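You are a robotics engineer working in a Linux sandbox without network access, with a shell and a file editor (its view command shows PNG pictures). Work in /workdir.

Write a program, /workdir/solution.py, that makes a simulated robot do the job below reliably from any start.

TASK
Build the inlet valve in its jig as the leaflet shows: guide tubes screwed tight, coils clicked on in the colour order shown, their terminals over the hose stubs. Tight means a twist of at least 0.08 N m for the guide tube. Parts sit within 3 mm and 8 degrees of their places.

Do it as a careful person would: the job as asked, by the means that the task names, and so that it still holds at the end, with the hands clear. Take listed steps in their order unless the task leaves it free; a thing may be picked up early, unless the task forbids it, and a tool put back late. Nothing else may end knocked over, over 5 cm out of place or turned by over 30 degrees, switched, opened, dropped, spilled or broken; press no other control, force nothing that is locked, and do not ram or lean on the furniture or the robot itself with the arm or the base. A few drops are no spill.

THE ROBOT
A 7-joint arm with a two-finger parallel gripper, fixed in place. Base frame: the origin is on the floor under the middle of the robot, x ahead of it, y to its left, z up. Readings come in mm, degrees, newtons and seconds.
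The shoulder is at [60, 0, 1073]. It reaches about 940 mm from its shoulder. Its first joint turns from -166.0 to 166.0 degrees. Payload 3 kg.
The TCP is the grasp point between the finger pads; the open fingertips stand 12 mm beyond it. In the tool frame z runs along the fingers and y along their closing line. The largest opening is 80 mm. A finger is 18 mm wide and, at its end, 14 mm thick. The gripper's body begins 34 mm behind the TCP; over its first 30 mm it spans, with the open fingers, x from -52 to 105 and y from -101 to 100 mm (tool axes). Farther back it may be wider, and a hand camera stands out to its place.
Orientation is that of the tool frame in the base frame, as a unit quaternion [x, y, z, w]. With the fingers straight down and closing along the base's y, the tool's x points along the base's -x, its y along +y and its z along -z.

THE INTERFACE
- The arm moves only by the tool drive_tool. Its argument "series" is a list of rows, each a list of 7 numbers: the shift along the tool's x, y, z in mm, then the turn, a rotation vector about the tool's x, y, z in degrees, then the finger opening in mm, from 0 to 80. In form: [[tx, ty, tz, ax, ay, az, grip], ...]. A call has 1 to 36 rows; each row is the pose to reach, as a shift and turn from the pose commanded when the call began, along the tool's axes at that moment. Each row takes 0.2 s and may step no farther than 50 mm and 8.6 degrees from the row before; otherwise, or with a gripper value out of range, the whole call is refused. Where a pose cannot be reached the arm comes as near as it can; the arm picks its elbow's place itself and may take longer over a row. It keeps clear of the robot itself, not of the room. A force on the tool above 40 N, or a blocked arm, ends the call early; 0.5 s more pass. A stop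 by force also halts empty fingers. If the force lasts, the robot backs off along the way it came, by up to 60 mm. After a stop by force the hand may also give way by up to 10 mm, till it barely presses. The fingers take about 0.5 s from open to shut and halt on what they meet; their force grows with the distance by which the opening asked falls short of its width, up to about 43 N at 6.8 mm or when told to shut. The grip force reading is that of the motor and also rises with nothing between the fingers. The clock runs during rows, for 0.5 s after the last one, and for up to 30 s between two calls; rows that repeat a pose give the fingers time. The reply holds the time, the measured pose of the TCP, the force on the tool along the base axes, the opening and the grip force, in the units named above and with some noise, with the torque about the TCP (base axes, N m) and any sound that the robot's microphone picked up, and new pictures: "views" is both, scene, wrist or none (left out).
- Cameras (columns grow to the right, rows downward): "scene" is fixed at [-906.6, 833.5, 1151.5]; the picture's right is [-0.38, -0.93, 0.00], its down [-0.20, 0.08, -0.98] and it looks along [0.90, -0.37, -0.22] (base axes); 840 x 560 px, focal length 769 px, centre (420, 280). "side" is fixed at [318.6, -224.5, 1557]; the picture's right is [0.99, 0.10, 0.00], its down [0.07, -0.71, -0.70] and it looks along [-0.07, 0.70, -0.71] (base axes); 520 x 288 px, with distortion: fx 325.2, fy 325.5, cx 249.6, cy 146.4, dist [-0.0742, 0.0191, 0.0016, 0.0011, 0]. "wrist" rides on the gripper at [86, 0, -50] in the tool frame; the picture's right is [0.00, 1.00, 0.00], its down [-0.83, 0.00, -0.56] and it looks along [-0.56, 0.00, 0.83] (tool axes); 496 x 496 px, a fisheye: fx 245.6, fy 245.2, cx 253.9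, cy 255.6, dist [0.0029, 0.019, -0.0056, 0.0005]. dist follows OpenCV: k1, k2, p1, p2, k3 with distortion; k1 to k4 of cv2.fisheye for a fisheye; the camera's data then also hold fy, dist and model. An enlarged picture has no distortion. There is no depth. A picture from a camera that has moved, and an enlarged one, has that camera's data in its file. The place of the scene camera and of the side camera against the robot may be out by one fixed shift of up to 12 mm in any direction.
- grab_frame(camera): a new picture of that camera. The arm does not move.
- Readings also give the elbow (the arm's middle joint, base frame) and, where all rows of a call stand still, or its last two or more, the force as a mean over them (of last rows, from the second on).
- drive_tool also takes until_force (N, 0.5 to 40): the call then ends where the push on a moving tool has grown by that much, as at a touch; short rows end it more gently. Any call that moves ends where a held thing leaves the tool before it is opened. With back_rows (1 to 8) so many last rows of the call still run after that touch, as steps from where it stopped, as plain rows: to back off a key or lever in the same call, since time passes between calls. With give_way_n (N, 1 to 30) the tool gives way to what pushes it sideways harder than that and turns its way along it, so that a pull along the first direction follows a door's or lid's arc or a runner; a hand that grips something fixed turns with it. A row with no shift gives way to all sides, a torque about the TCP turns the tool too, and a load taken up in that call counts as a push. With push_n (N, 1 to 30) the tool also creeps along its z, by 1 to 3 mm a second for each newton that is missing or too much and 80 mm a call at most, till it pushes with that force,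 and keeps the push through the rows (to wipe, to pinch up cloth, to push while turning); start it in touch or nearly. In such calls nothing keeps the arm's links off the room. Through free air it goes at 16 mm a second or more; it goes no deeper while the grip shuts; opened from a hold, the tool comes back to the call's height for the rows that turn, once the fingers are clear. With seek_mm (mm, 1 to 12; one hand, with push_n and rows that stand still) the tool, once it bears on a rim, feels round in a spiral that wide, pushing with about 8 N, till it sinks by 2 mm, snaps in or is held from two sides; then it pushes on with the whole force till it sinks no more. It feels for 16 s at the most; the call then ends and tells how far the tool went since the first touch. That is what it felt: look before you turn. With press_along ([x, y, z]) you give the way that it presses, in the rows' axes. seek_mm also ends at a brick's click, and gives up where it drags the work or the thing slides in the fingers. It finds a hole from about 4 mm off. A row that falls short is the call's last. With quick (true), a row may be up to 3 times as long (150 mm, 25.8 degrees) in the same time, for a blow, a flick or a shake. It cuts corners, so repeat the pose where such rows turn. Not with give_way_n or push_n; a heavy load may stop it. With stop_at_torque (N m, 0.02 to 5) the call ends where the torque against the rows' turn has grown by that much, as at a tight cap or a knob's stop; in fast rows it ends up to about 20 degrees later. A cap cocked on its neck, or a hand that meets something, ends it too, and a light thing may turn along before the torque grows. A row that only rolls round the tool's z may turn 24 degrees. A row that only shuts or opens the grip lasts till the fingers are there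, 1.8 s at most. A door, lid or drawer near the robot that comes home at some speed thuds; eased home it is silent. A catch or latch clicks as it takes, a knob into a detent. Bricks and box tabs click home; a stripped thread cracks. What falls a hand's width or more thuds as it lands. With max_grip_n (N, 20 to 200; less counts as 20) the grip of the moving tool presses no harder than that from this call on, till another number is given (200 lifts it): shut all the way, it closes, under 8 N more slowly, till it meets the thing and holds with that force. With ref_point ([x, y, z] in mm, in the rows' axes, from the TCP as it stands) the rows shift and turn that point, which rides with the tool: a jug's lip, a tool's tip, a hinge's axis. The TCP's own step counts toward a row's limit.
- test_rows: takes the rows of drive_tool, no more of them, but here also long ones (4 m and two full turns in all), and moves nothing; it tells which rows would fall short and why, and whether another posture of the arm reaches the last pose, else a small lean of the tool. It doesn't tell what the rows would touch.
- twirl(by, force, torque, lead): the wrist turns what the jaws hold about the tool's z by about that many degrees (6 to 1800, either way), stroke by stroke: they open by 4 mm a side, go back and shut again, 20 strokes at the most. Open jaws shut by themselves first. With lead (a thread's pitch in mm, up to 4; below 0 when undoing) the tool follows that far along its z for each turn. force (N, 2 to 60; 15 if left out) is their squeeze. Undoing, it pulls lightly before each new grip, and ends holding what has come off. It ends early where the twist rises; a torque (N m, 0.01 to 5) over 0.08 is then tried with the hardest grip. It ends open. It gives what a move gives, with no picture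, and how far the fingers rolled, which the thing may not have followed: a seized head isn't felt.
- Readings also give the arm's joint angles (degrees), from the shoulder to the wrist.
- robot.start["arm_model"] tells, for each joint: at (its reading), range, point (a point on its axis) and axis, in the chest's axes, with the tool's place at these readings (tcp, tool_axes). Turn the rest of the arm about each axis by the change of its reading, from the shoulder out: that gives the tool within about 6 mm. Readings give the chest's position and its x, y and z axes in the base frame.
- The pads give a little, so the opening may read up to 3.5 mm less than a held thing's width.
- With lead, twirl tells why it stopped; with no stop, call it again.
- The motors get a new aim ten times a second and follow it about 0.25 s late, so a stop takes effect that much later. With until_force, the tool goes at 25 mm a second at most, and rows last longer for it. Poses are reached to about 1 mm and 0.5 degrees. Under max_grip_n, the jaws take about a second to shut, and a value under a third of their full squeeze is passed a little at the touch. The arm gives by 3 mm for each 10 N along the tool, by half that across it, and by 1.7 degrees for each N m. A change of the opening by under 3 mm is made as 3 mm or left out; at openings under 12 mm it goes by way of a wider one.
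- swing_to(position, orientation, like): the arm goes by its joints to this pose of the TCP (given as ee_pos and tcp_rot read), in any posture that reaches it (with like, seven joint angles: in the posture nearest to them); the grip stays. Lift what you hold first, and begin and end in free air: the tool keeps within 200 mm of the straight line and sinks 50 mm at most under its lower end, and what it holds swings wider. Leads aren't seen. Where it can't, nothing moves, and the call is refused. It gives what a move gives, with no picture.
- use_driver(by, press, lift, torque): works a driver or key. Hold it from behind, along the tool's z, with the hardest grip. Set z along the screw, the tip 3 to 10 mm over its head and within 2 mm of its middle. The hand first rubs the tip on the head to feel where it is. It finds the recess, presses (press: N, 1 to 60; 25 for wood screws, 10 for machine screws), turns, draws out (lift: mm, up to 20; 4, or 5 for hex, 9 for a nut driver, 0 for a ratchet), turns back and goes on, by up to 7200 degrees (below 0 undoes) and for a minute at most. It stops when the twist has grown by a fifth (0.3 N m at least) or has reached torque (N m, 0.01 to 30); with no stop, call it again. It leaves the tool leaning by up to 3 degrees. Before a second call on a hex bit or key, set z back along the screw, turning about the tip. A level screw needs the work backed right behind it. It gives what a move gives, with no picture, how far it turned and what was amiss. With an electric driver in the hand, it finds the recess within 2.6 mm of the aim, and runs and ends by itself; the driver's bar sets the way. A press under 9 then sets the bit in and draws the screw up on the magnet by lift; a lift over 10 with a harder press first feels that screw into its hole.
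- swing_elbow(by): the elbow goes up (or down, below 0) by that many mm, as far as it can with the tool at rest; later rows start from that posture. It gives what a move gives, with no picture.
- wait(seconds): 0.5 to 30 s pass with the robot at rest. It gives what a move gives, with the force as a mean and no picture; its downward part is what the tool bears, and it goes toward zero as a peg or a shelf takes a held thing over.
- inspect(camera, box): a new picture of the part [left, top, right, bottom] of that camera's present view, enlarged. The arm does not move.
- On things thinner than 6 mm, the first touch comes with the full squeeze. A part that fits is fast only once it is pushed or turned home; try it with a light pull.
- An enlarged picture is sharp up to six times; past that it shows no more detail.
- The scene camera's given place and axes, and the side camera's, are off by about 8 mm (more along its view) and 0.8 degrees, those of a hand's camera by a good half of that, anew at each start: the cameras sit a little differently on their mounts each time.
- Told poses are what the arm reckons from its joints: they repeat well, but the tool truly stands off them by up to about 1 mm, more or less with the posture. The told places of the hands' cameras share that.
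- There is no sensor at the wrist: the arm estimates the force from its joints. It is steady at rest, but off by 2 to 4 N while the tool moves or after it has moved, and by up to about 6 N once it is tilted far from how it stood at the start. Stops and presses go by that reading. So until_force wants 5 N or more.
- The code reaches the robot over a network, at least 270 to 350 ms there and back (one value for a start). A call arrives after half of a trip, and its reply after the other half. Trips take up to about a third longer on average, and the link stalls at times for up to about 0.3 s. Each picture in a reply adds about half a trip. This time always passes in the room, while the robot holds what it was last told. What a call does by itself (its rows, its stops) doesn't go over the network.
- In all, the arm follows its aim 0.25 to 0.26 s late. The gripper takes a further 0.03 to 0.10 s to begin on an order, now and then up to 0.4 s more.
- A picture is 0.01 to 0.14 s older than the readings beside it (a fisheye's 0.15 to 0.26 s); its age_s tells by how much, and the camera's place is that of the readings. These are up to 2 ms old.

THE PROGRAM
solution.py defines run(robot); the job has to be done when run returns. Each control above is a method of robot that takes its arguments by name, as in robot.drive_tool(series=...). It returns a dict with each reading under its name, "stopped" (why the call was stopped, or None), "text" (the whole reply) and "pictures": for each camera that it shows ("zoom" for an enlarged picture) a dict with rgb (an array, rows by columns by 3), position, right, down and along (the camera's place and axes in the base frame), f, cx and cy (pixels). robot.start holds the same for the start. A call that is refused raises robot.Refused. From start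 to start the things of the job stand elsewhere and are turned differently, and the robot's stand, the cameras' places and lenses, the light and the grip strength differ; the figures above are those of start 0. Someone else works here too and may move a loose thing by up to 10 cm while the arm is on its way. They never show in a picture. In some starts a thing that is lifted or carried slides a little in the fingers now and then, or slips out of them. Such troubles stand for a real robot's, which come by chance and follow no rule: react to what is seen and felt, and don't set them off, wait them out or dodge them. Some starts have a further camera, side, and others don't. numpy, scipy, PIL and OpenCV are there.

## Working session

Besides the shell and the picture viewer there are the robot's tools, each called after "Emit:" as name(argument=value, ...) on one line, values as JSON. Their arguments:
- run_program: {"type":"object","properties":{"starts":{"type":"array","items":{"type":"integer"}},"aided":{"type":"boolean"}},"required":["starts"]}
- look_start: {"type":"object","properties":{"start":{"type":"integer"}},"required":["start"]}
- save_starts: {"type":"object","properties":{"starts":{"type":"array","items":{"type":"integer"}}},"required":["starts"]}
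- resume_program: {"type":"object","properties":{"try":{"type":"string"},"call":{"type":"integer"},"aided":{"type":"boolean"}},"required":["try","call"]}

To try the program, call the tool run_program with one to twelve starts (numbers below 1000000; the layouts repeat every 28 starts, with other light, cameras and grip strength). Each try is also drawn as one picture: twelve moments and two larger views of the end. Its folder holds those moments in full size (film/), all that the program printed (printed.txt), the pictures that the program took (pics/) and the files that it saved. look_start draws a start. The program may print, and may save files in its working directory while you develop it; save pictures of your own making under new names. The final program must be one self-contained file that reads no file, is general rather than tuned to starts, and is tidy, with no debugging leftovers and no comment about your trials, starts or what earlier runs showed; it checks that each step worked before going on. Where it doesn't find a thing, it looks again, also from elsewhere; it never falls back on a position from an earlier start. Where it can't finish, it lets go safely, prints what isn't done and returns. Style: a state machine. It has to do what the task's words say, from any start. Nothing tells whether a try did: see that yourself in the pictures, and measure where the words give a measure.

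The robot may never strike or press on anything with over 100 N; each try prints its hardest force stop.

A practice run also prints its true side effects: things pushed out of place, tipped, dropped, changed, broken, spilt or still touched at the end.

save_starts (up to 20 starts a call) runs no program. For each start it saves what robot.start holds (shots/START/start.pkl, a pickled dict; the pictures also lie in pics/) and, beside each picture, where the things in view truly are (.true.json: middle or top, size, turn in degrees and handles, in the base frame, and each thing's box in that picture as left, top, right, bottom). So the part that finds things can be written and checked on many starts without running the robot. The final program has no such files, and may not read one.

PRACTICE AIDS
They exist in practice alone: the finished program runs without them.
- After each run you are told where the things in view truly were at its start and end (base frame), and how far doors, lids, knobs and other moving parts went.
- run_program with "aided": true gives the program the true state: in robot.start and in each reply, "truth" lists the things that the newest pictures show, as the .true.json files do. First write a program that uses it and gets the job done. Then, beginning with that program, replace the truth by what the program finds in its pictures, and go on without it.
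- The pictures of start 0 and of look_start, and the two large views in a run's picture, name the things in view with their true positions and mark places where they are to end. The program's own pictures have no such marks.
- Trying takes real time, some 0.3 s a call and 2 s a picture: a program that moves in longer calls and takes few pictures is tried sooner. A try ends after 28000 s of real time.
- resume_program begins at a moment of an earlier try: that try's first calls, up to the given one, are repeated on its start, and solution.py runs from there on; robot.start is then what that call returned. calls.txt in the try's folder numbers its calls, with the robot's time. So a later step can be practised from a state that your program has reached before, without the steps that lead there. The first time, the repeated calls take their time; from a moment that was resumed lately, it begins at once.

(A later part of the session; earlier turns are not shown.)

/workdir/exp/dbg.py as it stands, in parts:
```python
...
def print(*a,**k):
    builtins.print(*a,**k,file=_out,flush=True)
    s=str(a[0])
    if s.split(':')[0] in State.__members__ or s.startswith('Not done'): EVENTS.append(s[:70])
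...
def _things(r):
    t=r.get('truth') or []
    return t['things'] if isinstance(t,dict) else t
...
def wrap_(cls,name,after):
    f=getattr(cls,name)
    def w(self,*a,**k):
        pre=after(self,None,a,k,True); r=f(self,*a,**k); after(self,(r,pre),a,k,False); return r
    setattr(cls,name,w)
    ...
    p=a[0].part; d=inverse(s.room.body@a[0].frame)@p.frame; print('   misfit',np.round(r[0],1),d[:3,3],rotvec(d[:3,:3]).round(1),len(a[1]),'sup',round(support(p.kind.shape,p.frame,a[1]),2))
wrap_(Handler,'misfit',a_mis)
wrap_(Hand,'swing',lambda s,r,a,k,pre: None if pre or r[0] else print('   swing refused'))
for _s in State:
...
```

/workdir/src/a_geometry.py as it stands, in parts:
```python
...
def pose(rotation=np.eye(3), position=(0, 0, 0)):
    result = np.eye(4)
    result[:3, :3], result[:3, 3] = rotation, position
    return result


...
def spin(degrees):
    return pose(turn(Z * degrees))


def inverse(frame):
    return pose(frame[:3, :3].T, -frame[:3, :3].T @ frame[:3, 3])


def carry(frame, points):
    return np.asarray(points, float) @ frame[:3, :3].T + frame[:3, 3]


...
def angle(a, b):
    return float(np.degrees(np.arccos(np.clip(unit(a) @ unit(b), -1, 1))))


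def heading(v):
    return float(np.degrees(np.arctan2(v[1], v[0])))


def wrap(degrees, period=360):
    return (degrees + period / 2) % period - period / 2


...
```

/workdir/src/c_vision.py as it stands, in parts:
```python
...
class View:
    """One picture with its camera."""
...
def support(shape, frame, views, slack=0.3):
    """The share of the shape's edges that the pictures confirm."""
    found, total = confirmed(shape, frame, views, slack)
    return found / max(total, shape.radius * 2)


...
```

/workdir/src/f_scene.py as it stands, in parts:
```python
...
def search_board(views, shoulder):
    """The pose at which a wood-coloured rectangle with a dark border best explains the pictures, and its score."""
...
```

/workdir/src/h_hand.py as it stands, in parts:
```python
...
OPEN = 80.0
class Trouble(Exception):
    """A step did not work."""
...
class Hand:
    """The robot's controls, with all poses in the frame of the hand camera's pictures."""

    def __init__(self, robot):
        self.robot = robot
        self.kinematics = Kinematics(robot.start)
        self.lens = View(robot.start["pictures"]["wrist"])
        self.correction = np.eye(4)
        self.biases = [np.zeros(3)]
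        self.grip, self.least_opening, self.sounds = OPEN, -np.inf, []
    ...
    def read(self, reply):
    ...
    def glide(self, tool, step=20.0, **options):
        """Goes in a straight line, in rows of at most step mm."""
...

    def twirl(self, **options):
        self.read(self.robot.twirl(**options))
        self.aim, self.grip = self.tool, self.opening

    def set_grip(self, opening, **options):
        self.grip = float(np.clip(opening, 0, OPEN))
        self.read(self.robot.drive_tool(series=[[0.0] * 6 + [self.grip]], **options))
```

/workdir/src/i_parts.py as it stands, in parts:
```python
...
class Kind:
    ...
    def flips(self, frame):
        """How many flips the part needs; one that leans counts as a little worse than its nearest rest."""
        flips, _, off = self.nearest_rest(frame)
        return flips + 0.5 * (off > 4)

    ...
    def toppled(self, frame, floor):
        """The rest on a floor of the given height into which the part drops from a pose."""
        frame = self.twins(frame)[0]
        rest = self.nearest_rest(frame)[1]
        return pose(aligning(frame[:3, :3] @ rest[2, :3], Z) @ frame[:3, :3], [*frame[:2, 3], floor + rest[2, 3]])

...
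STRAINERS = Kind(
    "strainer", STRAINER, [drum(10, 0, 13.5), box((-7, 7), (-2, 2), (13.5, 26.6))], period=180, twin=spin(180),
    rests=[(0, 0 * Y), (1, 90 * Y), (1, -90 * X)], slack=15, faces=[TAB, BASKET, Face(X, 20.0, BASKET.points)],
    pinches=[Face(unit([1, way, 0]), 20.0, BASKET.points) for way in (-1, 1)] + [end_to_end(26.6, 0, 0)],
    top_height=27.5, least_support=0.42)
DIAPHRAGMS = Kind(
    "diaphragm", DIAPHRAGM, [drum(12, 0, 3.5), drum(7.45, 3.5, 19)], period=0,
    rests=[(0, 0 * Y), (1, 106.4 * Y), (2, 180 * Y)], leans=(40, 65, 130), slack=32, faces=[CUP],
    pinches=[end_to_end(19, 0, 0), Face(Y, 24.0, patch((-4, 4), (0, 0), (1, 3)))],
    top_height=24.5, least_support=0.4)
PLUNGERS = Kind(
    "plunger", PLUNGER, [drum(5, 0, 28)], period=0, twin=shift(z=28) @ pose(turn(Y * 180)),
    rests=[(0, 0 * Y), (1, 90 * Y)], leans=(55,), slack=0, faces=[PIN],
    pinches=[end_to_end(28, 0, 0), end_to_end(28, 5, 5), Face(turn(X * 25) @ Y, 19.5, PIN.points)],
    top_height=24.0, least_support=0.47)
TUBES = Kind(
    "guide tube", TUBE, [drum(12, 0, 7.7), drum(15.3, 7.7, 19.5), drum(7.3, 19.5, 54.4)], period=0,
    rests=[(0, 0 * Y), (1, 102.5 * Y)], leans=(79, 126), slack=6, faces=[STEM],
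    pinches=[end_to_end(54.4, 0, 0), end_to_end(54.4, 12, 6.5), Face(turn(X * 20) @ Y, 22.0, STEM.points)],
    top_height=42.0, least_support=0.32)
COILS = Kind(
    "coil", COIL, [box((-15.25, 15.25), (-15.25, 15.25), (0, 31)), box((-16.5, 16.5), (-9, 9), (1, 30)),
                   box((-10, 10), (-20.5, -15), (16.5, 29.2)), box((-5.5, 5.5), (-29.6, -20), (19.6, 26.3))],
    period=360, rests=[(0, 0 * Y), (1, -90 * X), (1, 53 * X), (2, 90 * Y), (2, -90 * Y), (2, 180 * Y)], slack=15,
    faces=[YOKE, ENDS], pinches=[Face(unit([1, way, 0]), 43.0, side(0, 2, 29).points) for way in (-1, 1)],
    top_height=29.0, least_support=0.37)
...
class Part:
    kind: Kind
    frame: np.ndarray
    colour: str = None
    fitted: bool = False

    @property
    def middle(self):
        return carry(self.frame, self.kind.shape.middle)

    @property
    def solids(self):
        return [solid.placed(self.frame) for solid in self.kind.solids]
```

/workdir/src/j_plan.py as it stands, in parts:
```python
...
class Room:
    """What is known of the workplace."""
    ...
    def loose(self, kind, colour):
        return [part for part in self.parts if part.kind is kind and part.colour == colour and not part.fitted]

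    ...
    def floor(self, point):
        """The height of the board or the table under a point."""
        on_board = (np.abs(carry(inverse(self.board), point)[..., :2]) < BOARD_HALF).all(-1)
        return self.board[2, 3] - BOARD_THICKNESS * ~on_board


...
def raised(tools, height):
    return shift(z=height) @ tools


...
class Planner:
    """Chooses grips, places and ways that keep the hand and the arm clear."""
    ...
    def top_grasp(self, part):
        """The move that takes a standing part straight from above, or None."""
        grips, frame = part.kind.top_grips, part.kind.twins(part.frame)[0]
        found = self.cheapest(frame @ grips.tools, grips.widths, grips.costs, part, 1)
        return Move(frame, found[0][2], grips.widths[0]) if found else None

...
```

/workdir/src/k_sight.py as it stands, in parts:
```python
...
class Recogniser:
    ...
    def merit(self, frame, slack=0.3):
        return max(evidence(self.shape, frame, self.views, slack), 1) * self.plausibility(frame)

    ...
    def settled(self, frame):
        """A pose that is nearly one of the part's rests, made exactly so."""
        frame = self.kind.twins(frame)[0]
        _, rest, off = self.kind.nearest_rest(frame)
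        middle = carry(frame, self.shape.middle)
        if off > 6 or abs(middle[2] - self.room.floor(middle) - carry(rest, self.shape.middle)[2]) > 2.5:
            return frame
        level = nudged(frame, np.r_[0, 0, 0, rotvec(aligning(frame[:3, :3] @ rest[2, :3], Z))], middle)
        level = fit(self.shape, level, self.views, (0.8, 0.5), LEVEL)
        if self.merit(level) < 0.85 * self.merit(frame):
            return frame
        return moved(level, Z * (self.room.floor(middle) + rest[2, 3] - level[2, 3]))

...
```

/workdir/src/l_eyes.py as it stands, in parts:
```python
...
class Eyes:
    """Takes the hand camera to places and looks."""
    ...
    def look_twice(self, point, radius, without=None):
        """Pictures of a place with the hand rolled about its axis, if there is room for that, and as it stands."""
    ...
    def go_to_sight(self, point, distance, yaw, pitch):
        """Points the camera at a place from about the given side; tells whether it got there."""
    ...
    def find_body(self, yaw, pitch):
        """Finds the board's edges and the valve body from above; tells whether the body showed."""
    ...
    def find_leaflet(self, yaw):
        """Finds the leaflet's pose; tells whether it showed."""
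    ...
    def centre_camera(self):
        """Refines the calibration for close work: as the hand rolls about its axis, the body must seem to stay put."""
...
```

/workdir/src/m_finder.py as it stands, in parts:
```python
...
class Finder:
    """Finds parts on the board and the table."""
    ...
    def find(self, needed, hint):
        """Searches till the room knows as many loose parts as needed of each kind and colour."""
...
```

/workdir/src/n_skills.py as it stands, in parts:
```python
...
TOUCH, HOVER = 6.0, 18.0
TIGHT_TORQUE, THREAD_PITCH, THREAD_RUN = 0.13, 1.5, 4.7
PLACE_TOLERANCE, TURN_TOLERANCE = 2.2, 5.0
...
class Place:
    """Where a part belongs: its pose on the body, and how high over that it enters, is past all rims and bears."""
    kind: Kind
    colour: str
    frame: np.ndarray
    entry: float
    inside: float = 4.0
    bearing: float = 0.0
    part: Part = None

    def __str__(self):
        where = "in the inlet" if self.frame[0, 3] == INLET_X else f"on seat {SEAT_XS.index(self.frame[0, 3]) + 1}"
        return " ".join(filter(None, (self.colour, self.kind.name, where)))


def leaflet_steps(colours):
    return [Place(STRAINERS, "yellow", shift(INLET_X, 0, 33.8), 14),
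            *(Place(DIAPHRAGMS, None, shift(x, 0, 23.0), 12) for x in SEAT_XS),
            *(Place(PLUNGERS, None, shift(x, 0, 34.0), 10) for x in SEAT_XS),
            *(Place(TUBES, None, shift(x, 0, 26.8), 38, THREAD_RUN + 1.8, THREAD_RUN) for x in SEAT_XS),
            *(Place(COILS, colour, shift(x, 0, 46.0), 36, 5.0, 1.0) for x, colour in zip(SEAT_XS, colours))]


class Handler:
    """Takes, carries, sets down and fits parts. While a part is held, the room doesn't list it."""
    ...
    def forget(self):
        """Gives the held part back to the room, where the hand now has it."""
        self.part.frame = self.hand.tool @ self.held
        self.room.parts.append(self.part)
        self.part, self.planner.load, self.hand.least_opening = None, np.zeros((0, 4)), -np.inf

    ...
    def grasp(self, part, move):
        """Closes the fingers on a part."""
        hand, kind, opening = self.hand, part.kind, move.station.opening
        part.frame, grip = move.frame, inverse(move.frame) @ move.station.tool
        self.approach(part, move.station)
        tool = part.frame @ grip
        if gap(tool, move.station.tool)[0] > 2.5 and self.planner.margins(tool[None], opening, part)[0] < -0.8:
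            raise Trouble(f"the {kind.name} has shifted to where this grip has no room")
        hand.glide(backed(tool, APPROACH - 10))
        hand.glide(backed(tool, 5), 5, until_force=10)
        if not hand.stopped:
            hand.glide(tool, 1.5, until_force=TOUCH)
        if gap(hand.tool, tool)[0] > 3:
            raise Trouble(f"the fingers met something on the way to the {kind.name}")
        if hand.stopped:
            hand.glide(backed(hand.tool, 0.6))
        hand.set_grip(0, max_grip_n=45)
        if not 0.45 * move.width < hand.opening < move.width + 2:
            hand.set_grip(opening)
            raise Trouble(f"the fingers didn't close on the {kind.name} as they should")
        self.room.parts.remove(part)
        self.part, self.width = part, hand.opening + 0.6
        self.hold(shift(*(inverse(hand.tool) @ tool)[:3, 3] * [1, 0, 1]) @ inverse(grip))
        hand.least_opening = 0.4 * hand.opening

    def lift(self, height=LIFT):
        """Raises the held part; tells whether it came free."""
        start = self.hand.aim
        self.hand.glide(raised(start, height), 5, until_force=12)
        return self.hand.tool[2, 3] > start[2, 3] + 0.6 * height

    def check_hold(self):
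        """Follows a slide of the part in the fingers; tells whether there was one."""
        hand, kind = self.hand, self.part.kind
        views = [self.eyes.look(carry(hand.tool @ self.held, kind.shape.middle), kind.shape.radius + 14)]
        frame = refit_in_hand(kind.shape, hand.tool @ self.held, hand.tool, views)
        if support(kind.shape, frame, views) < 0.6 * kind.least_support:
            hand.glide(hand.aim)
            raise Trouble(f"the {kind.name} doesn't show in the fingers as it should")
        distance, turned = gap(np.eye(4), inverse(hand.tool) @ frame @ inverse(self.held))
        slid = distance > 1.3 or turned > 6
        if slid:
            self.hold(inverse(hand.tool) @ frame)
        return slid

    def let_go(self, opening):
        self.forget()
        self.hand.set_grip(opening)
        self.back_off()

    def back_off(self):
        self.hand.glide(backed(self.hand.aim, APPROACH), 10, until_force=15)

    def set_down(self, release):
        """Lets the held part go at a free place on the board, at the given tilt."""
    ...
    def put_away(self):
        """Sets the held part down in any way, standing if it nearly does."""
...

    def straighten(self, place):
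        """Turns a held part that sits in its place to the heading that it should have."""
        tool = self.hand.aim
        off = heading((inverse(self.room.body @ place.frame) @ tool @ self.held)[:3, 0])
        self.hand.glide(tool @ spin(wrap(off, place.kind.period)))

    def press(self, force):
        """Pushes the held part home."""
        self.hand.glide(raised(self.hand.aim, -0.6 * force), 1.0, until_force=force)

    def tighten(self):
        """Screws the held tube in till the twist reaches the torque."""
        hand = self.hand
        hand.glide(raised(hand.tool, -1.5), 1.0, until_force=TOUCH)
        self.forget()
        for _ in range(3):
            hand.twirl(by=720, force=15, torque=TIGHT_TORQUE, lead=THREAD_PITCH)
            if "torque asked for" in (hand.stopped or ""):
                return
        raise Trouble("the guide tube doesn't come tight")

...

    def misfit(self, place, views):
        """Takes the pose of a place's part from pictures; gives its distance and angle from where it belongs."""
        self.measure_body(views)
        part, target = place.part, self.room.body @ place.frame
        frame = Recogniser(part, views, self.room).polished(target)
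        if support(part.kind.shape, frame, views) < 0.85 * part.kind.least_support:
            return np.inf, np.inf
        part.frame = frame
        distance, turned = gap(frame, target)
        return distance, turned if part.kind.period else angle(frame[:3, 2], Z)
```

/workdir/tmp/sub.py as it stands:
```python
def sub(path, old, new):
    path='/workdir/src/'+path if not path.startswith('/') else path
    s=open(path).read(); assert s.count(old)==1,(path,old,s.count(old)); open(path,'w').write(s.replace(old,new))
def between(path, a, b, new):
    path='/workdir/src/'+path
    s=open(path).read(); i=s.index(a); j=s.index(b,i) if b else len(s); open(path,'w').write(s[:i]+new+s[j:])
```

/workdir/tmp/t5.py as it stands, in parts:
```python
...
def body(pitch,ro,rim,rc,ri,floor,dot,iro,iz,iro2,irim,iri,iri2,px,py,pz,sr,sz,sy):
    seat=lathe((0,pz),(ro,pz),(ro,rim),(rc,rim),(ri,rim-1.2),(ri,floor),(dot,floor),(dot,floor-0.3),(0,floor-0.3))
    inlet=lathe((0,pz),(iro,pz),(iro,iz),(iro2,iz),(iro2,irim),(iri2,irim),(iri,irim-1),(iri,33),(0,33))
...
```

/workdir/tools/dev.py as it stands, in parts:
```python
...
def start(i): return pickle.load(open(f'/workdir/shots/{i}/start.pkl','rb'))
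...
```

```bash
cd /workdir && cat > src/o_machine.py <<'EOF'
# ---------------------------------------------------------------------------------------------------------------------
# The state machine
# ---------------------------------------------------------------------------------------------------------------------

State = Enum("State", "FIND_BOARD CALIBRATE READ_LEAFLET SURVEY CHOOSE LOCATE RESTAGE GRASP INSERT PRESS TIGHTEN "
                      "CLICK RELEASE VERIFY RECHECK RESEAT INSPECT RECOVER FINISH DONE")
FASTENING = {TUBES: State.TIGHTEN, COILS: State.CLICK}
MOST_SETBACKS, MOST_RESTAGINGS = 12, 14
OTHER_SIDES = (0, 25, -25)


class Builder:
    """Each state is a method that does one step and returns the next state; a Trouble leads to RECOVER.

    The valve body lies loose in its jig, so a part that may be fast on it is never lifted, only put right there.
    """

    def __init__(self, robot):
        self.hand = Hand(robot)
        views = [View(picture) for picture in robot.start["pictures"].values()]
        self.room = Room(search_board(views, self.hand.kinematics.shoulder)[0])
        self.planner = Planner(self.hand, self.room)
        self.eyes = Eyes(self.hand, self.room, self.planner)
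        self.finder = Finder(self.eyes, self.room)
        self.handler = Handler(self.hand, self.room, self.planner, self.eyes)
        self.places = []
        self.part = self.move = self.trouble = self.hint = None
        self.setbacks = self.restagings = 0
        self.inspected = False

    @property
    def open_places(self):
        return [place for place in self.places if not (place.part and place.part.fitted)]

    @property
    def place(self):
        return next(iter(self.open_places), None)

    def run(self):
        state = State.FIND_BOARD
        while state is not State.DONE:
            try:
                state = getattr(self, state.name.lower())()
            except (Trouble, self.hand.robot.Refused) as trouble:
                print(f"{state.name}: {trouble}")
                self.trouble, self.setbacks = trouble, self.setbacks + 1
                state = State.RECOVER if self.setbacks < MOST_SETBACKS + 3 else State.DONE

    def find_board(self):
        self.hand.set_grip(OPEN)
        if not any(self.eyes.find_body(yaw, 12 + abs(yaw) / 2) for yaw in OTHER_SIDES):
            raise Trouble("the valve body isn't in sight")
        if not any(self.eyes.find_leaflet(yaw) for yaw in OTHER_SIDES):
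            raise Trouble("the leaflet isn't in sight")
        return State.SURVEY if self.places else State.CALIBRATE

    def calibrate(self):
        if not self.eyes.calibrate():
            raise Trouble("the sights of the valve body don't agree")
        self.eyes.centre_camera()
        return State.READ_LEAFLET

    def read_leaflet(self):
        for yaw in OTHER_SIDES:
            colours = self.eyes.find_leaflet(yaw) and self.eyes.read_leaflet(yaw)
            if colours:
                self.places = leaflet_steps(colours)
                return State.SURVEY
        raise Trouble("the leaflet can't be read")

    def survey(self):
        """Finds every loose part, those that are easiest to tell first."""
        order = (COILS, STRAINERS, TUBES, DIAPHRAGMS, PLUNGERS)
        self.hand.set_grip(OPEN)
        self.finder.find(Counter((place.kind, place.colour) for kind in order for place in self.open_places
                                 if place.kind is kind), self.hint)
        if not self.room.loose(self.place.kind, self.place.colour):
            raise Trouble(f"no {self.place.kind.name} is in sight")
        return State.CHOOSE

    def choose(self):
        """Picks the next move: with a part for the next place if it can be, else with one that is in its way."""
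        if not self.place:
            return State.FINISH if self.inspected else State.INSPECT
        if self.place.part:
            return State.RECHECK
        parts = sorted(self.room.loose(self.place.kind, self.place.colour), key=lambda part: (
            part.kind.flips(part.frame), np.linalg.norm(part.middle - self.room.body[:3, 3])))
        if not parts:
            return State.SURVEY
        neighbours = [other for other in self.room.parts if not other.fitted and other not in parts
                      and np.linalg.norm(other.middle - parts[0].middle) < 130]
        neighbours.sort(key=lambda other: np.linalg.norm(other.middle - parts[0].middle))
        for plan, candidates in ((self.planner.progress, parts), (self.planner.clearing, parts + neighbours)):
            for self.part in candidates:
                self.move = plan(self.part)
                if self.move:
                    return State.GRASP if self.move.release is None else State.RESTAGE
        self.part = parts[0]
        raise Trouble(f"the fingers can't get at a {self.place.kind.name}")

    def locate(self):
        if self.finder.locate(self.part, 16):
            return State.CHOOSE
        self.room.parts.remove(self.part)
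        self.hint, self.part = self.part.middle, None
        return State.SURVEY

    def restage(self):
        """Takes a part that can't go into the valve as it is and sets it down in a better way."""
        self.restagings += 1
        if self.restagings > MOST_RESTAGINGS:
            raise Trouble(f"no {self.place.kind.name} gets to stand")
        self.handler.grasp(self.part, self.move)
        self.handler.lift()
        self.handler.set_down(self.move.release)
        return State.LOCATE

    def grasp(self):
        self.handler.grasp(self.part, self.move)
        self.handler.lift()
        return State.INSERT

    def insert(self):
        self.handler.insert(self.place)
        self.place.part = self.part
        return FASTENING.get(self.part.kind, State.PRESS)

    def press(self):
        self.handler.press(12)
        return State.RELEASE

    def tighten(self):
        self.place.fast |= self.handler.tighten()
        return State.VERIFY

    def click(self):
        for force in (26, 33):
            self.place.fast |= bool(self.hand.sounds)
            if not self.place.fast:
                self.handler.press(force)
        self.place.fast |= bool(self.hand.sounds)
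        return State.RELEASE

    def release(self):
        self.handler.let_go(self.handler.width + (3.5 if self.part.kind is COILS else 8))
        return State.VERIFY

    def verify(self):
        """Checks the part from where the hand has just let it go."""
        if not self.accept(self.eyes.look_twice(self.part.middle, 55, self.part)):
            raise Trouble(f"the {self.place} doesn't sit right")
        return State.CHOOSE

    def accept(self, views):
        """Closes the present place if its part is fast, where it has to be, and the pictures show it in place."""
        place = self.place
        distance, turned = self.handler.misfit(place, views)
        if distance > PLACE_TOLERANCE or turned > TURN_TOLERANCE or place.kind in FASTENING and not place.fast:
            return False
        place.part.fitted, self.part, self.hint, self.setbacks, self.restagings = True, None, None, 0, 0
        return True

    def recheck(self):
        """Checks a part that has been put in from other sides; one that is loose and well off is fetched anew."""
        place, self.part = self.place, self.place.part
        target = self.room.body @ place.frame
        views = self.eyes.views(carry(target, place.kind.shape.middle), 55, 170, 2, self.part)
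        if not views:
            raise Trouble(f"there is no sight of the {place}")
        if self.accept(views):
            return State.CHOOSE
        if place.fast or self.part.seen and gap(self.part.frame, target)[0] < 4 and angle(self.part.frame[:3, 2], Z) < 6:
            return State.RESEAT
        place.part = None
        return State.LOCATE

    def reseat(self):
        move = self.planner.top_grasp(self.part)
        if not move:
            raise Trouble(f"the fingers can't get at the {self.place}")
        self.handler.grasp(self.part, move)
        self.handler.straighten(self.place)
        return FASTENING.get(self.part.kind, State.PRESS)

    def inspect(self):
        """Opens the places of the parts that still show, to be checked once more."""
        self.inspected = True
        for place in self.places:
            place.part.fitted = place.kind not in (STRAINERS, COILS)
        return State.CHOOSE

    def recover(self):
        """Frees the hand, then looks again: at the part in question or, after several setbacks, at everything."""
        handler, room, put_in = self.handler, self.room, self.place and self.place.part
        if not handler.part:
            handler.unclamp()
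        elif isinstance(self.trouble, Dropped):
            handler.forget()
            handler.unclamp()
            self.part.frame = self.landing(self.part)
        elif put_in:
            handler.let_go(handler.width + 3.5)
        else:
            handler.lift()
            handler.put_away()
        if self.setbacks >= MOST_SETBACKS or self.places and not self.place:
            return State.FINISH
        if put_in:
            return State.RECHECK
        if self.part and self.setbacks % 4:
            return State.LOCATE
        room.parts = [part for part in room.parts if part.fitted or gap(part.frame, room.body)[0] < 100]
        self.planner.shunned, self.part = [], None
        return State.FIND_BOARD

    def landing(self, part):
        """Where a part that fell is likely to be: in its place if it was over that, else on what lies under it."""
        target = self.room.body @ self.place.frame
        if np.linalg.norm((part.frame - target)[:2, 3]) < 12:
            return pose(part.frame[:3, :3], target[:3, 3] + Z * self.place.bearing)
        return part.kind.toppled(part.frame, self.room.floor(part.middle))

    def finish(self):
        self.eyes.go_to_sight(self.room.board[:3, 3], 400, 0, 12)
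        self.hand.set_grip(OPEN)
        return State.DONE


def run(robot):
    builder = Builder(robot)
    builder.run()
    for place in builder.open_places:
        print(f"Not done: {place}")
    if not builder.places:
        print("Not done: the valve isn't built, as the workplace couldn't be made out")
    elif not builder.open_places:
        print("The inlet valve is built.")
EOF
cat > tmp/e1.py <<'EOF'
import sys; sys.path.insert(0,'tmp')
from sub import *
sub('n_skills.py','''    part: Part = None

''','''    part: Part = None
    fast: bool = False

''')
between('n_skills.py','    def lift(self','    def check_hold','''    def lift(self):
        self.hand.glide(raised(self.hand.aim, LIFT), 12)

''')
sub('n_skills.py','max_grip_n=45','max_grip_n=28 if kind is TUBES else 40')
sub('n_skills.py','''        hand.least_opening = 0.4 * hand.opening
''','''        hand.least_opening, hand.sounds = 0.4 * hand.opening, []
''')
sub('n_skills.py','''    def back_off(self):''','''    def unclamp(self):
        """Gets the hand clear of whatever it may have closed on."""
        if self.hand.grip < self.hand.opening - 1:
            self.hand.set_grip(self.hand.opening + 4)
        self.back_off()

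    def back_off(self):''')
between('n_skills.py','    def straighten','    def press','''    def straighten(self, place):
        """Turns a held part that sits in its place to the heading that it should have, if any."""
        if place.kind.period:
            off = heading((inverse(self.room.body @ place.frame) @ self.hand.tool @ self.held)[:3, 0])
            self.hand.glide(self.hand.aim @ spin(wrap(off, place.kind.period)), stop_at_torque=0.4)

''')
between('n_skills.py','    def tighten','    def misfit','''    def tighten(self):
        """Screws the held tube in and lets it go; tells whether the twist reached the torque."""
        hand = self.hand
        hand.glide(raised(hand.tool, -1.5), 1.0, until_force=TOUCH)
        self.forget()
        tight = any("torque asked for" in hand.twirl(720, 15, TIGHT_TORQUE, THREAD_PITCH) for _ in range(3))
        self.unclamp()
        return tight

''')
sub('n_skills.py','''        if support(part.kind.shape, frame, views) < 0.85 * part.kind.least_support:
            return np.inf, np.inf
''','''        part.seen = support(part.kind.shape, frame, views) > 0.85 * part.kind.least_support
        if not part.seen:
            return np.inf, np.inf
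''')
sub('i_parts.py','''    fitted: bool = False
''','''    fitted: bool = False
    seen: bool = True
''')
sub('h_hand.py','''    def twirl(self, **options):
        self.read(self.robot.twirl(**options))
        self.aim, self.grip = self.tool, self.opening
''','''    def twirl(self, by, force, torque, lead):
        """Turns what is between the jaws; tells why it stopped early, if it did."""
        self.read(self.robot.twirl(by=by, force=force, torque=torque, lead=lead))
        self.aim, self.grip = self.tool, self.opening
        return self.stopped or ""
''')
sub('k_sight.py','self.merit(level) < 0.85 * self.merit(frame)','self.merit(level) < 0.7 * self.merit(frame)')
sub('/workdir/exp/dbg.py',"wrap_(Handler,'misfit',a_mis)","""wrap_(Handler,'misfit',a_mis)
wrap_(Builder,'accept',lambda s,r,a,k,pre: str(s.place) if pre else print('Done:',r[1]) if r[0] else None)""")
EOF
python3 tmp/e1.py; cat > exp/e12.py <<'EOF'

def info(b,tag): print('  >>',tag,(inverse(b.room.body)@b.hand.tool)[:3,3],round(heading((inverse(b.room.body)@b.hand.tool)[:3,0]),1),b.hand.reply['ft_force'],b.hand.reply['torque'],b.hand.reply['opening'],b.hand.stopped)
def truth(b):
    r=b.hand.robot.grab_frame(camera='wrist')
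    print('     truth',[(t['name'],t.get('yaw')) for t in _things(r) if 'coil' in t['name'] or 'body' in t['name'] or 'strainer' in t['name']])
_fin=Builder.inspect
def fin(self):
    h=self.handler; hand=self.hand
    for k in (-2,0):
        part=self.places[k].part
        truth(self); h.grasp(part,self.planner.top_grasp(part)); T=hand.aim; info(self,'grasped')
        hand.glide(T@spin(9 if k else -20),stop_at_torque=0.4); info(self,'turned'); truth(self)
        h.let_go(h.width+3.5); truth(self)
    return _fin(self)
import zlib
_run2=run
def run(robot):
    if abs(robot.start['ee_pos'][0]-X0)<1e-6 or X0==0: Builder.inspect=fin
    _run2(robot)
X0=0
EOF
tools/mk.sh z exp/dbg.py exp/e12.py
```

```text
2470 solution.py
```

Emit:
run_program(starts=[56,57,59,60], aided=true)

```text
start 56: the program crashed; ended at 1698 s after 816 calls; force stops 0; side effects: none; picture: runs/024_start56/film.png
truly, at the start (base frame, mm): diaphragm middle [391.0, 439.0, 764.0], turned 43.0 degrees; plunger middle [63.0, 595.0, 768.0], turned -82.0 degrees; diaphragm middle [178.0, 395.0, 764.0], turned -111.0 degrees; plunger middle [240.0, 552.0, 768.0], turned -30.0 degrees; diaphragm middle [183.0, 675.0, 764.0], turned 22.0 degrees; plunger middle [114.0, 457.0, 768.0], turned -166.0 degrees; inlet strainer middle [15.0, 715.0, 767.0], turned -97.0 degrees; guide tube middle [420.0, 194.0, 767.0], turned 8.0 degrees; red coil middle [320.0, 483.0, 769.0], turned 46.0 degrees; guide tube middle [188.0, 317.0, 759.0], turned -124.0 degrees; blue coil middle [267.0, 295.0, 769.0], turned 170.0 degrees; guide tube middle [361.0, 255.0, 767.0], turned -124.0 degrees; green coil middle [545.0, 209.0, 755.0], turned 59.0 degrees; inlet valve body middle [241.0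, 454.0, 778.0], turned -45.0 degrees; inlet valve board middle [247.0, 460.0, 751.0], turned -45.0 degrees
truly, at the end (base frame, mm): diaphragm middle [264.0, 442.0, 786.0], turned 66.0 degrees; diaphragm middle [229.0, 477.0, 786.0], turned -124.0 degrees; diaphragm middle [300.0, 406.0, 786.0], turned 23.0 degrees; inlet strainer middle [194.0, 513.0, 801.0], turned 136.0 degrees; guide tube middle [265.0, 442.0, 808.0], turned -3.0 degrees; red coil middle [224.0, 472.0, 816.0], turned -45.0 degrees; guide tube middle [300.0, 407.0, 808.0], turned -102.0 degrees; blue coil middle [259.0, 437.0, 816.0], turned -45.0 degrees; guide tube middle [229.0, 477.0, 808.0], turned -171.0 degrees; green coil middle [295.0, 401.0, 816.0], turned -45.0 degrees; inlet valve body middle [241.0, 453.0, 778.0], turned -45.0 degrees; inlet valve board middle [247.0, 460.0, 751.0], turned -45.0 degrees; inlet valve leaflet middle [430.0, 688.0, 873.0], turned -36.0 degrees
truly, parts that move: orange gun brake knob turns from 0 (shut) to 180 (open) degrees: 0 at the start, 0 to 0 on the way, 0 at the end; orange gun hub turns from 0 (shut) to 360 (open) degrees: -0 at the start, -0 to -0 on the way, -0 at the end
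real 877 pics 186 feels 0 not done 0 [] ["GRASP: the strainer isn't where it was"] 1
Traceback (most recent call last):
  File "solution.py", line 2469, in run
    _run2(robot)
    ~~~~~^^^^^^^
  File "solution.py", line 2445, in run
    try: _run(Spy(robot))
         ~~~~^^^^^^^^^^^^
  File "solution.py", line 2351, in run
    builder.run()
    ~~~~~~~~~~~^^
  File "solution.py", line 2162, in run
    state = getattr(self, state.name.lower())()
  File "solution.py", line 2461, in fin
    truth(self); h.grasp(part,self.planner.top_grasp(part)); T=hand.aim; info(self,'grasped')
                 ~~~~~~~^^^^^^^^^^^^^^^^^^^^^^^^^^^^^^^^^^^
  File "solution.py", line 1945, in grasp
    hand, kind, opening = self.hand, part.kind, move.station.opening
                                                ^^^^^^^^^^^^
AttributeError: 'NoneType' object has no attribute 'station'

start 57: the program crashed; ended at 1715 s after 811 calls; force stops 0; side effects: none; picture: runs/024_start57/film.png
truly, at the start (base frame, mm): diaphragm middle [130.0, 427.0, 764.0], turned -120.0 degrees; plunger middle [122.0, 530.0, 768.0], turned 61.0 degrees; diaphragm middle [85.0, 444.0, 764.0], turned -172.0 degrees; plunger middle [39.0, 763.0, 754.0], turned 160.0 degrees; diaphragm middle [320.0, 494.0, 764.0], turned 141.0 degrees; plunger middle [175.0, 690.0, 768.0], turned 15.0 degrees; inlet strainer middle [61.0, 513.0, 767.0], turned 123.0 degrees; guide tube middle [452.0, 158.0, 760.0], turned -56.0 degrees; red coil middle [420.0, 301.0, 769.0], turned 28.0 degrees; guide tube middle [464.0, 236.0, 767.0], turned 26.0 degrees; blue coil middle [326.0, 139.0, 756.0], turned -77.0 degrees; guide tube middle [389.0, 251.0, 767.0], turned 23.0 degrees; green coil middle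 [588.0, 331.0, 761.0], turned 94.0 degrees; inlet valve body middle [241.0, 454.0, 778.0], turned -45.0 degrees; inlet valve board middle [247.0, 460.0, 751.0], turned -45.0 degrees
truly, at the end (base frame, mm): diaphragm middle [265.0, 442.0, 786.0], turned -126.0 degrees; diaphragm middle [300.0, 407.0, 786.0], turned -177.0 degrees; diaphragm middle [229.0, 477.0, 786.0], turned 152.0 degrees; inlet strainer middle [194.0, 513.0, 801.0], turned 134.0 degrees; guide tube middle [300.0, 406.0, 808.0], turned -57.0 degrees; red coil middle [224.0, 472.0, 816.0], turned -44.0 degrees; guide tube middle [265.0, 442.0, 808.0], turned 4.0 degrees; blue coil middle [259.0, 436.0, 816.0], turned -45.0 degrees; guide tube middle [229.0, 477.0, 808.0], turned -152.0 degrees; green coil middle [295.0, 401.0, 816.0], turned -45.0 degrees; inlet valve body middle [241.0, 453.0, 778.0], turned -45.0 degrees; inlet valve board middle [247.0, 460.0, 751.0], turned -45.0 degrees; inlet valve leaflet middle [341.0, 735.0, 873.0], turned -49.0 degrees
truly, parts that move: orange gun brake knob turns from 0 (shut) to 180 (open) degrees: 0 at the start, 0 to 0 on the way, 0 at the end; orange gun hub turns from 0 (shut) to 360 (open) degrees: -0 at the start, -0 to -0 on the way, -0 at the end
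real 878 pics 184 feels 1 not done 0 [] [] 0
Traceback (most recent call last):
  File "solution.py", line 2469, in run
    _run2(robot)
    ~~~~~^^^^^^^
  File "solution.py", line 2445, in run
    try: _run(Spy(robot))
         ~~~~^^^^^^^^^^^^
  File "solution.py", line 2351, in run
    builder.run()
    ~~~~~~~~~~~^^
  File "solution.py", line 2162, in run
    state = getattr(self, state.name.lower())()
  File "solution.py", line 2461, in fin
    truth(self); h.grasp(part,self.planner.top_grasp(part)); T=hand.aim; info(self,'grasped')
                 ~~~~~~~^^^^^^^^^^^^^^^^^^^^^^^^^^^^^^^^^^^
  File "solution.py", line 1945, in grasp
    hand, kind, opening = self.hand, part.kind, move.station.opening
                                                ^^^^^^^^^^^^
AttributeError: 'NoneType' object has no attribute 'station'

start 59: the program crashed; ended at 1727 s after 850 calls; force stops 0; side effects: none; picture: runs/024_start59/film.png
truly, at the start (base frame, mm): diaphragm middle [427.0, 624.0, 764.0], turned -116.0 degrees; plunger middle [557.0, 455.0, 768.0], turned -109.0 degrees; diaphragm middle [374.0, 535.0, 763.0], turned -145.0 degrees; plunger middle [356.0, 421.0, 745.0], turned -87.0 degrees; diaphragm middle [397.0, 359.0, 764.0], turned 51.0 degrees; plunger middle [488.0, 657.0, 754.0], turned -177.0 degrees; inlet strainer middle [547.0, 638.0, 767.0], turned 54.0 degrees; guide tube middle [618.0, 206.0, 766.0], turned 15.0 degrees; red coil middle [547.0, 144.0, 769.0], turned 48.0 degrees; guide tube middle [586.0, -62.0, 759.0], turned -105.0 degrees; blue coil middle [493.0, 57.0, 769.0], turned 0.0 degrees; guide tube middle [517.0, -2.0, 767.0], turned -139.0 degrees; green coil middle [598.0, 291.0, 769.0], turned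 47.0 degrees; inlet valve body middle [491.0, 300.0, 778.0], turned -90.0 degrees; inlet valve board middle [500.0, 300.0, 751.0], turned -90.0 degrees
truly, at the end (base frame, mm): diaphragm middle [500.0, 225.0, 786.0], turned 169.0 degrees; diaphragm middle [500.0, 275.0, 786.0], turned 168.0 degrees; diaphragm middle [500.0, 325.0, 786.0], turned 40.0 degrees; inlet strainer middle [500.0, 374.0, 801.0], turned 91.0 degrees; guide tube middle [500.0, 224.0, 808.0], turned -44.0 degrees; red coil middle [493.0, 324.0, 816.0], turned -90.0 degrees; guide tube middle [500.0, 274.0, 808.0], turned -52.0 degrees; blue coil middle [493.0, 274.0, 816.0], turned -90.0 degrees; guide tube middle [500.0, 324.0, 808.0], turned 4.0 degrees; green coil middle [493.0, 224.0, 816.0], turned -90.0 degrees; inlet valve body middle [491.0, 299.0, 778.0], turned -90.0 degrees; inlet valve board middle [500.0, 300.0, 751.0], turned -90.0 degrees; inlet valve leaflet middle [771.0, 401.0, 873.0], turned -92.0 degrees
truly, parts that move: orange gun brake knob turns from 0 (shut) to 180 (open) degrees: 0 at the start, 0 to 0 on the way, 0 at the end; orange gun hub turns from 0 (shut) to 360 (open) degrees: -0 at the start, -0 to -0 on the way, -0 at the end
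real 920 pics 192 feels 2 not done 0 [] ['slid', 'RESTAGE: the arm finds no clear way', 'slid'] 3
Traceback (most recent call last):
  File "solution.py", line 2469, in run
    _run2(robot)
    ~~~~~^^^^^^^
  File "solution.py", line 2445, in run
    try: _run(Spy(robot))
         ~~~~^^^^^^^^^^^^
  File "solution.py", line 2351, in run
    builder.run()
    ~~~~~~~~~~~^^
  File "solution.py", line 2162, in run
    state = getattr(self, state.name.lower())()
  File "solution.py", line 2461, in fin
    truth(self); h.grasp(part,self.planner.top_grasp(part)); T=hand.aim; info(self,'grasped')
                 ~~~~~~~^^^^^^^^^^^^^^^^^^^^^^^^^^^^^^^^^^^
  File "solution.py", line 1945, in grasp
    hand, kind, opening = self.hand, part.kind, move.station.opening
                                                ^^^^^^^^^^^^
AttributeError: 'NoneType' object has no attribute 'station'

start 60: the program ran to its end; ended at 2241 s after 1277 calls; force stops 0; side effects: none; picture: runs/024_start60/film.png
truly, at the start (base frame, mm): diaphragm middle [224.0, 476.0, 750.0], turned -41.0 degrees; plunger middle [198.0, 516.0, 745.0], turned -38.0 degrees; diaphragm middle [69.0, 692.0, 764.0], turned 65.0 degrees; plunger middle [55.0, 808.0, 768.0], turned -15.0 degrees; diaphragm middle [119.0, 681.0, 764.0], turned -67.0 degrees; plunger middle [348.0, 727.0, 768.0], turned -55.0 degrees; inlet strainer middle [362.0, 662.0, 767.0], turned 46.0 degrees; guide tube middle [400.0, 617.0, 767.0], turned 52.0 degrees; red coil middle [308.0, 507.0, 769.0], turned -140.0 degrees; guide tube middle [430.0, 506.0, 767.0], turned -68.0 degrees; blue coil middle [449.0, 324.0, 769.0], turned 45.0 degrees; guide tube middle [592.0, 483.0, 767.0], turned 123.0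 degrees; green coil middle [178.0, 568.0, 769.0], turned 21.0 degrees; inlet valve body middle [312.0, 595.0, 778.0], turned -45.0 degrees; inlet valve board middle [318.0, 601.0, 751.0], turned -45.0 degrees
truly, at the end (base frame, mm): diaphragm middle [371.0, 548.0, 786.0], turned 40.0 degrees; plunger middle [300.0, 620.0, 802.0], turned 82.0 degrees; diaphragm middle [336.0, 584.0, 786.0], turned 31.0 degrees; plunger middle [336.0, 584.0, 802.0], turned -62.0 degrees; diaphragm middle [300.0, 619.0, 786.0], turned -91.0 degrees; plunger middle [348.0, 727.0, 768.0], turned -55.0 degrees; inlet strainer middle [265.0, 654.0, 801.0], turned 135.0 degrees; guide tube middle [400.0, 617.0, 767.0], turned 52.0 degrees; red coil middle [308.0, 507.0, 769.0], turned -140.0 degrees; guide tube middle [431.0, 506.0, 767.0], turned -68.0 degrees; blue coil middle [449.0, 324.0, 769.0], turned 45.0 degrees; guide tube middle [538.0, 480.0, 767.0], turned 134.0 degrees; green coil middle [178.0, 568.0, 769.0], turned 21.0 degrees; inlet valve body middle [312.0, 595.0, 778.0], turned -45.0 degrees; inlet valve board middle [318.0, 601.0, 751.0], turned -45.0 degrees; inlet valve leaflet middle [512.0, 809.0, 873.0], turned -54.0 degrees
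truly, parts that move: orange gun brake knob turns from 0 (shut) to 180 (open) degrees: 0 at the start, 0 to 0 on the way, 0 at the end; orange gun tape guide turns from 0 (shut) to 38 (open) degrees: -0.2 at the start, -0.2 to -0.2 on the way, -0.2 at the end
real 1111 pics 319 feels 1 not done 7 ['Not done: plunger on seat 3'] ['INSERT: the part slipped out of the fingers', 'slid', 'slid', 'RESTAGE: no plunger gets to stand', 'RESTAGE: no plunger gets to stand', 'RESTAGE: no plunger gets to stand', 'RESTAGE: no plunger gets to stand', 'RESTAGE: no plunger gets to stand'] 15
```

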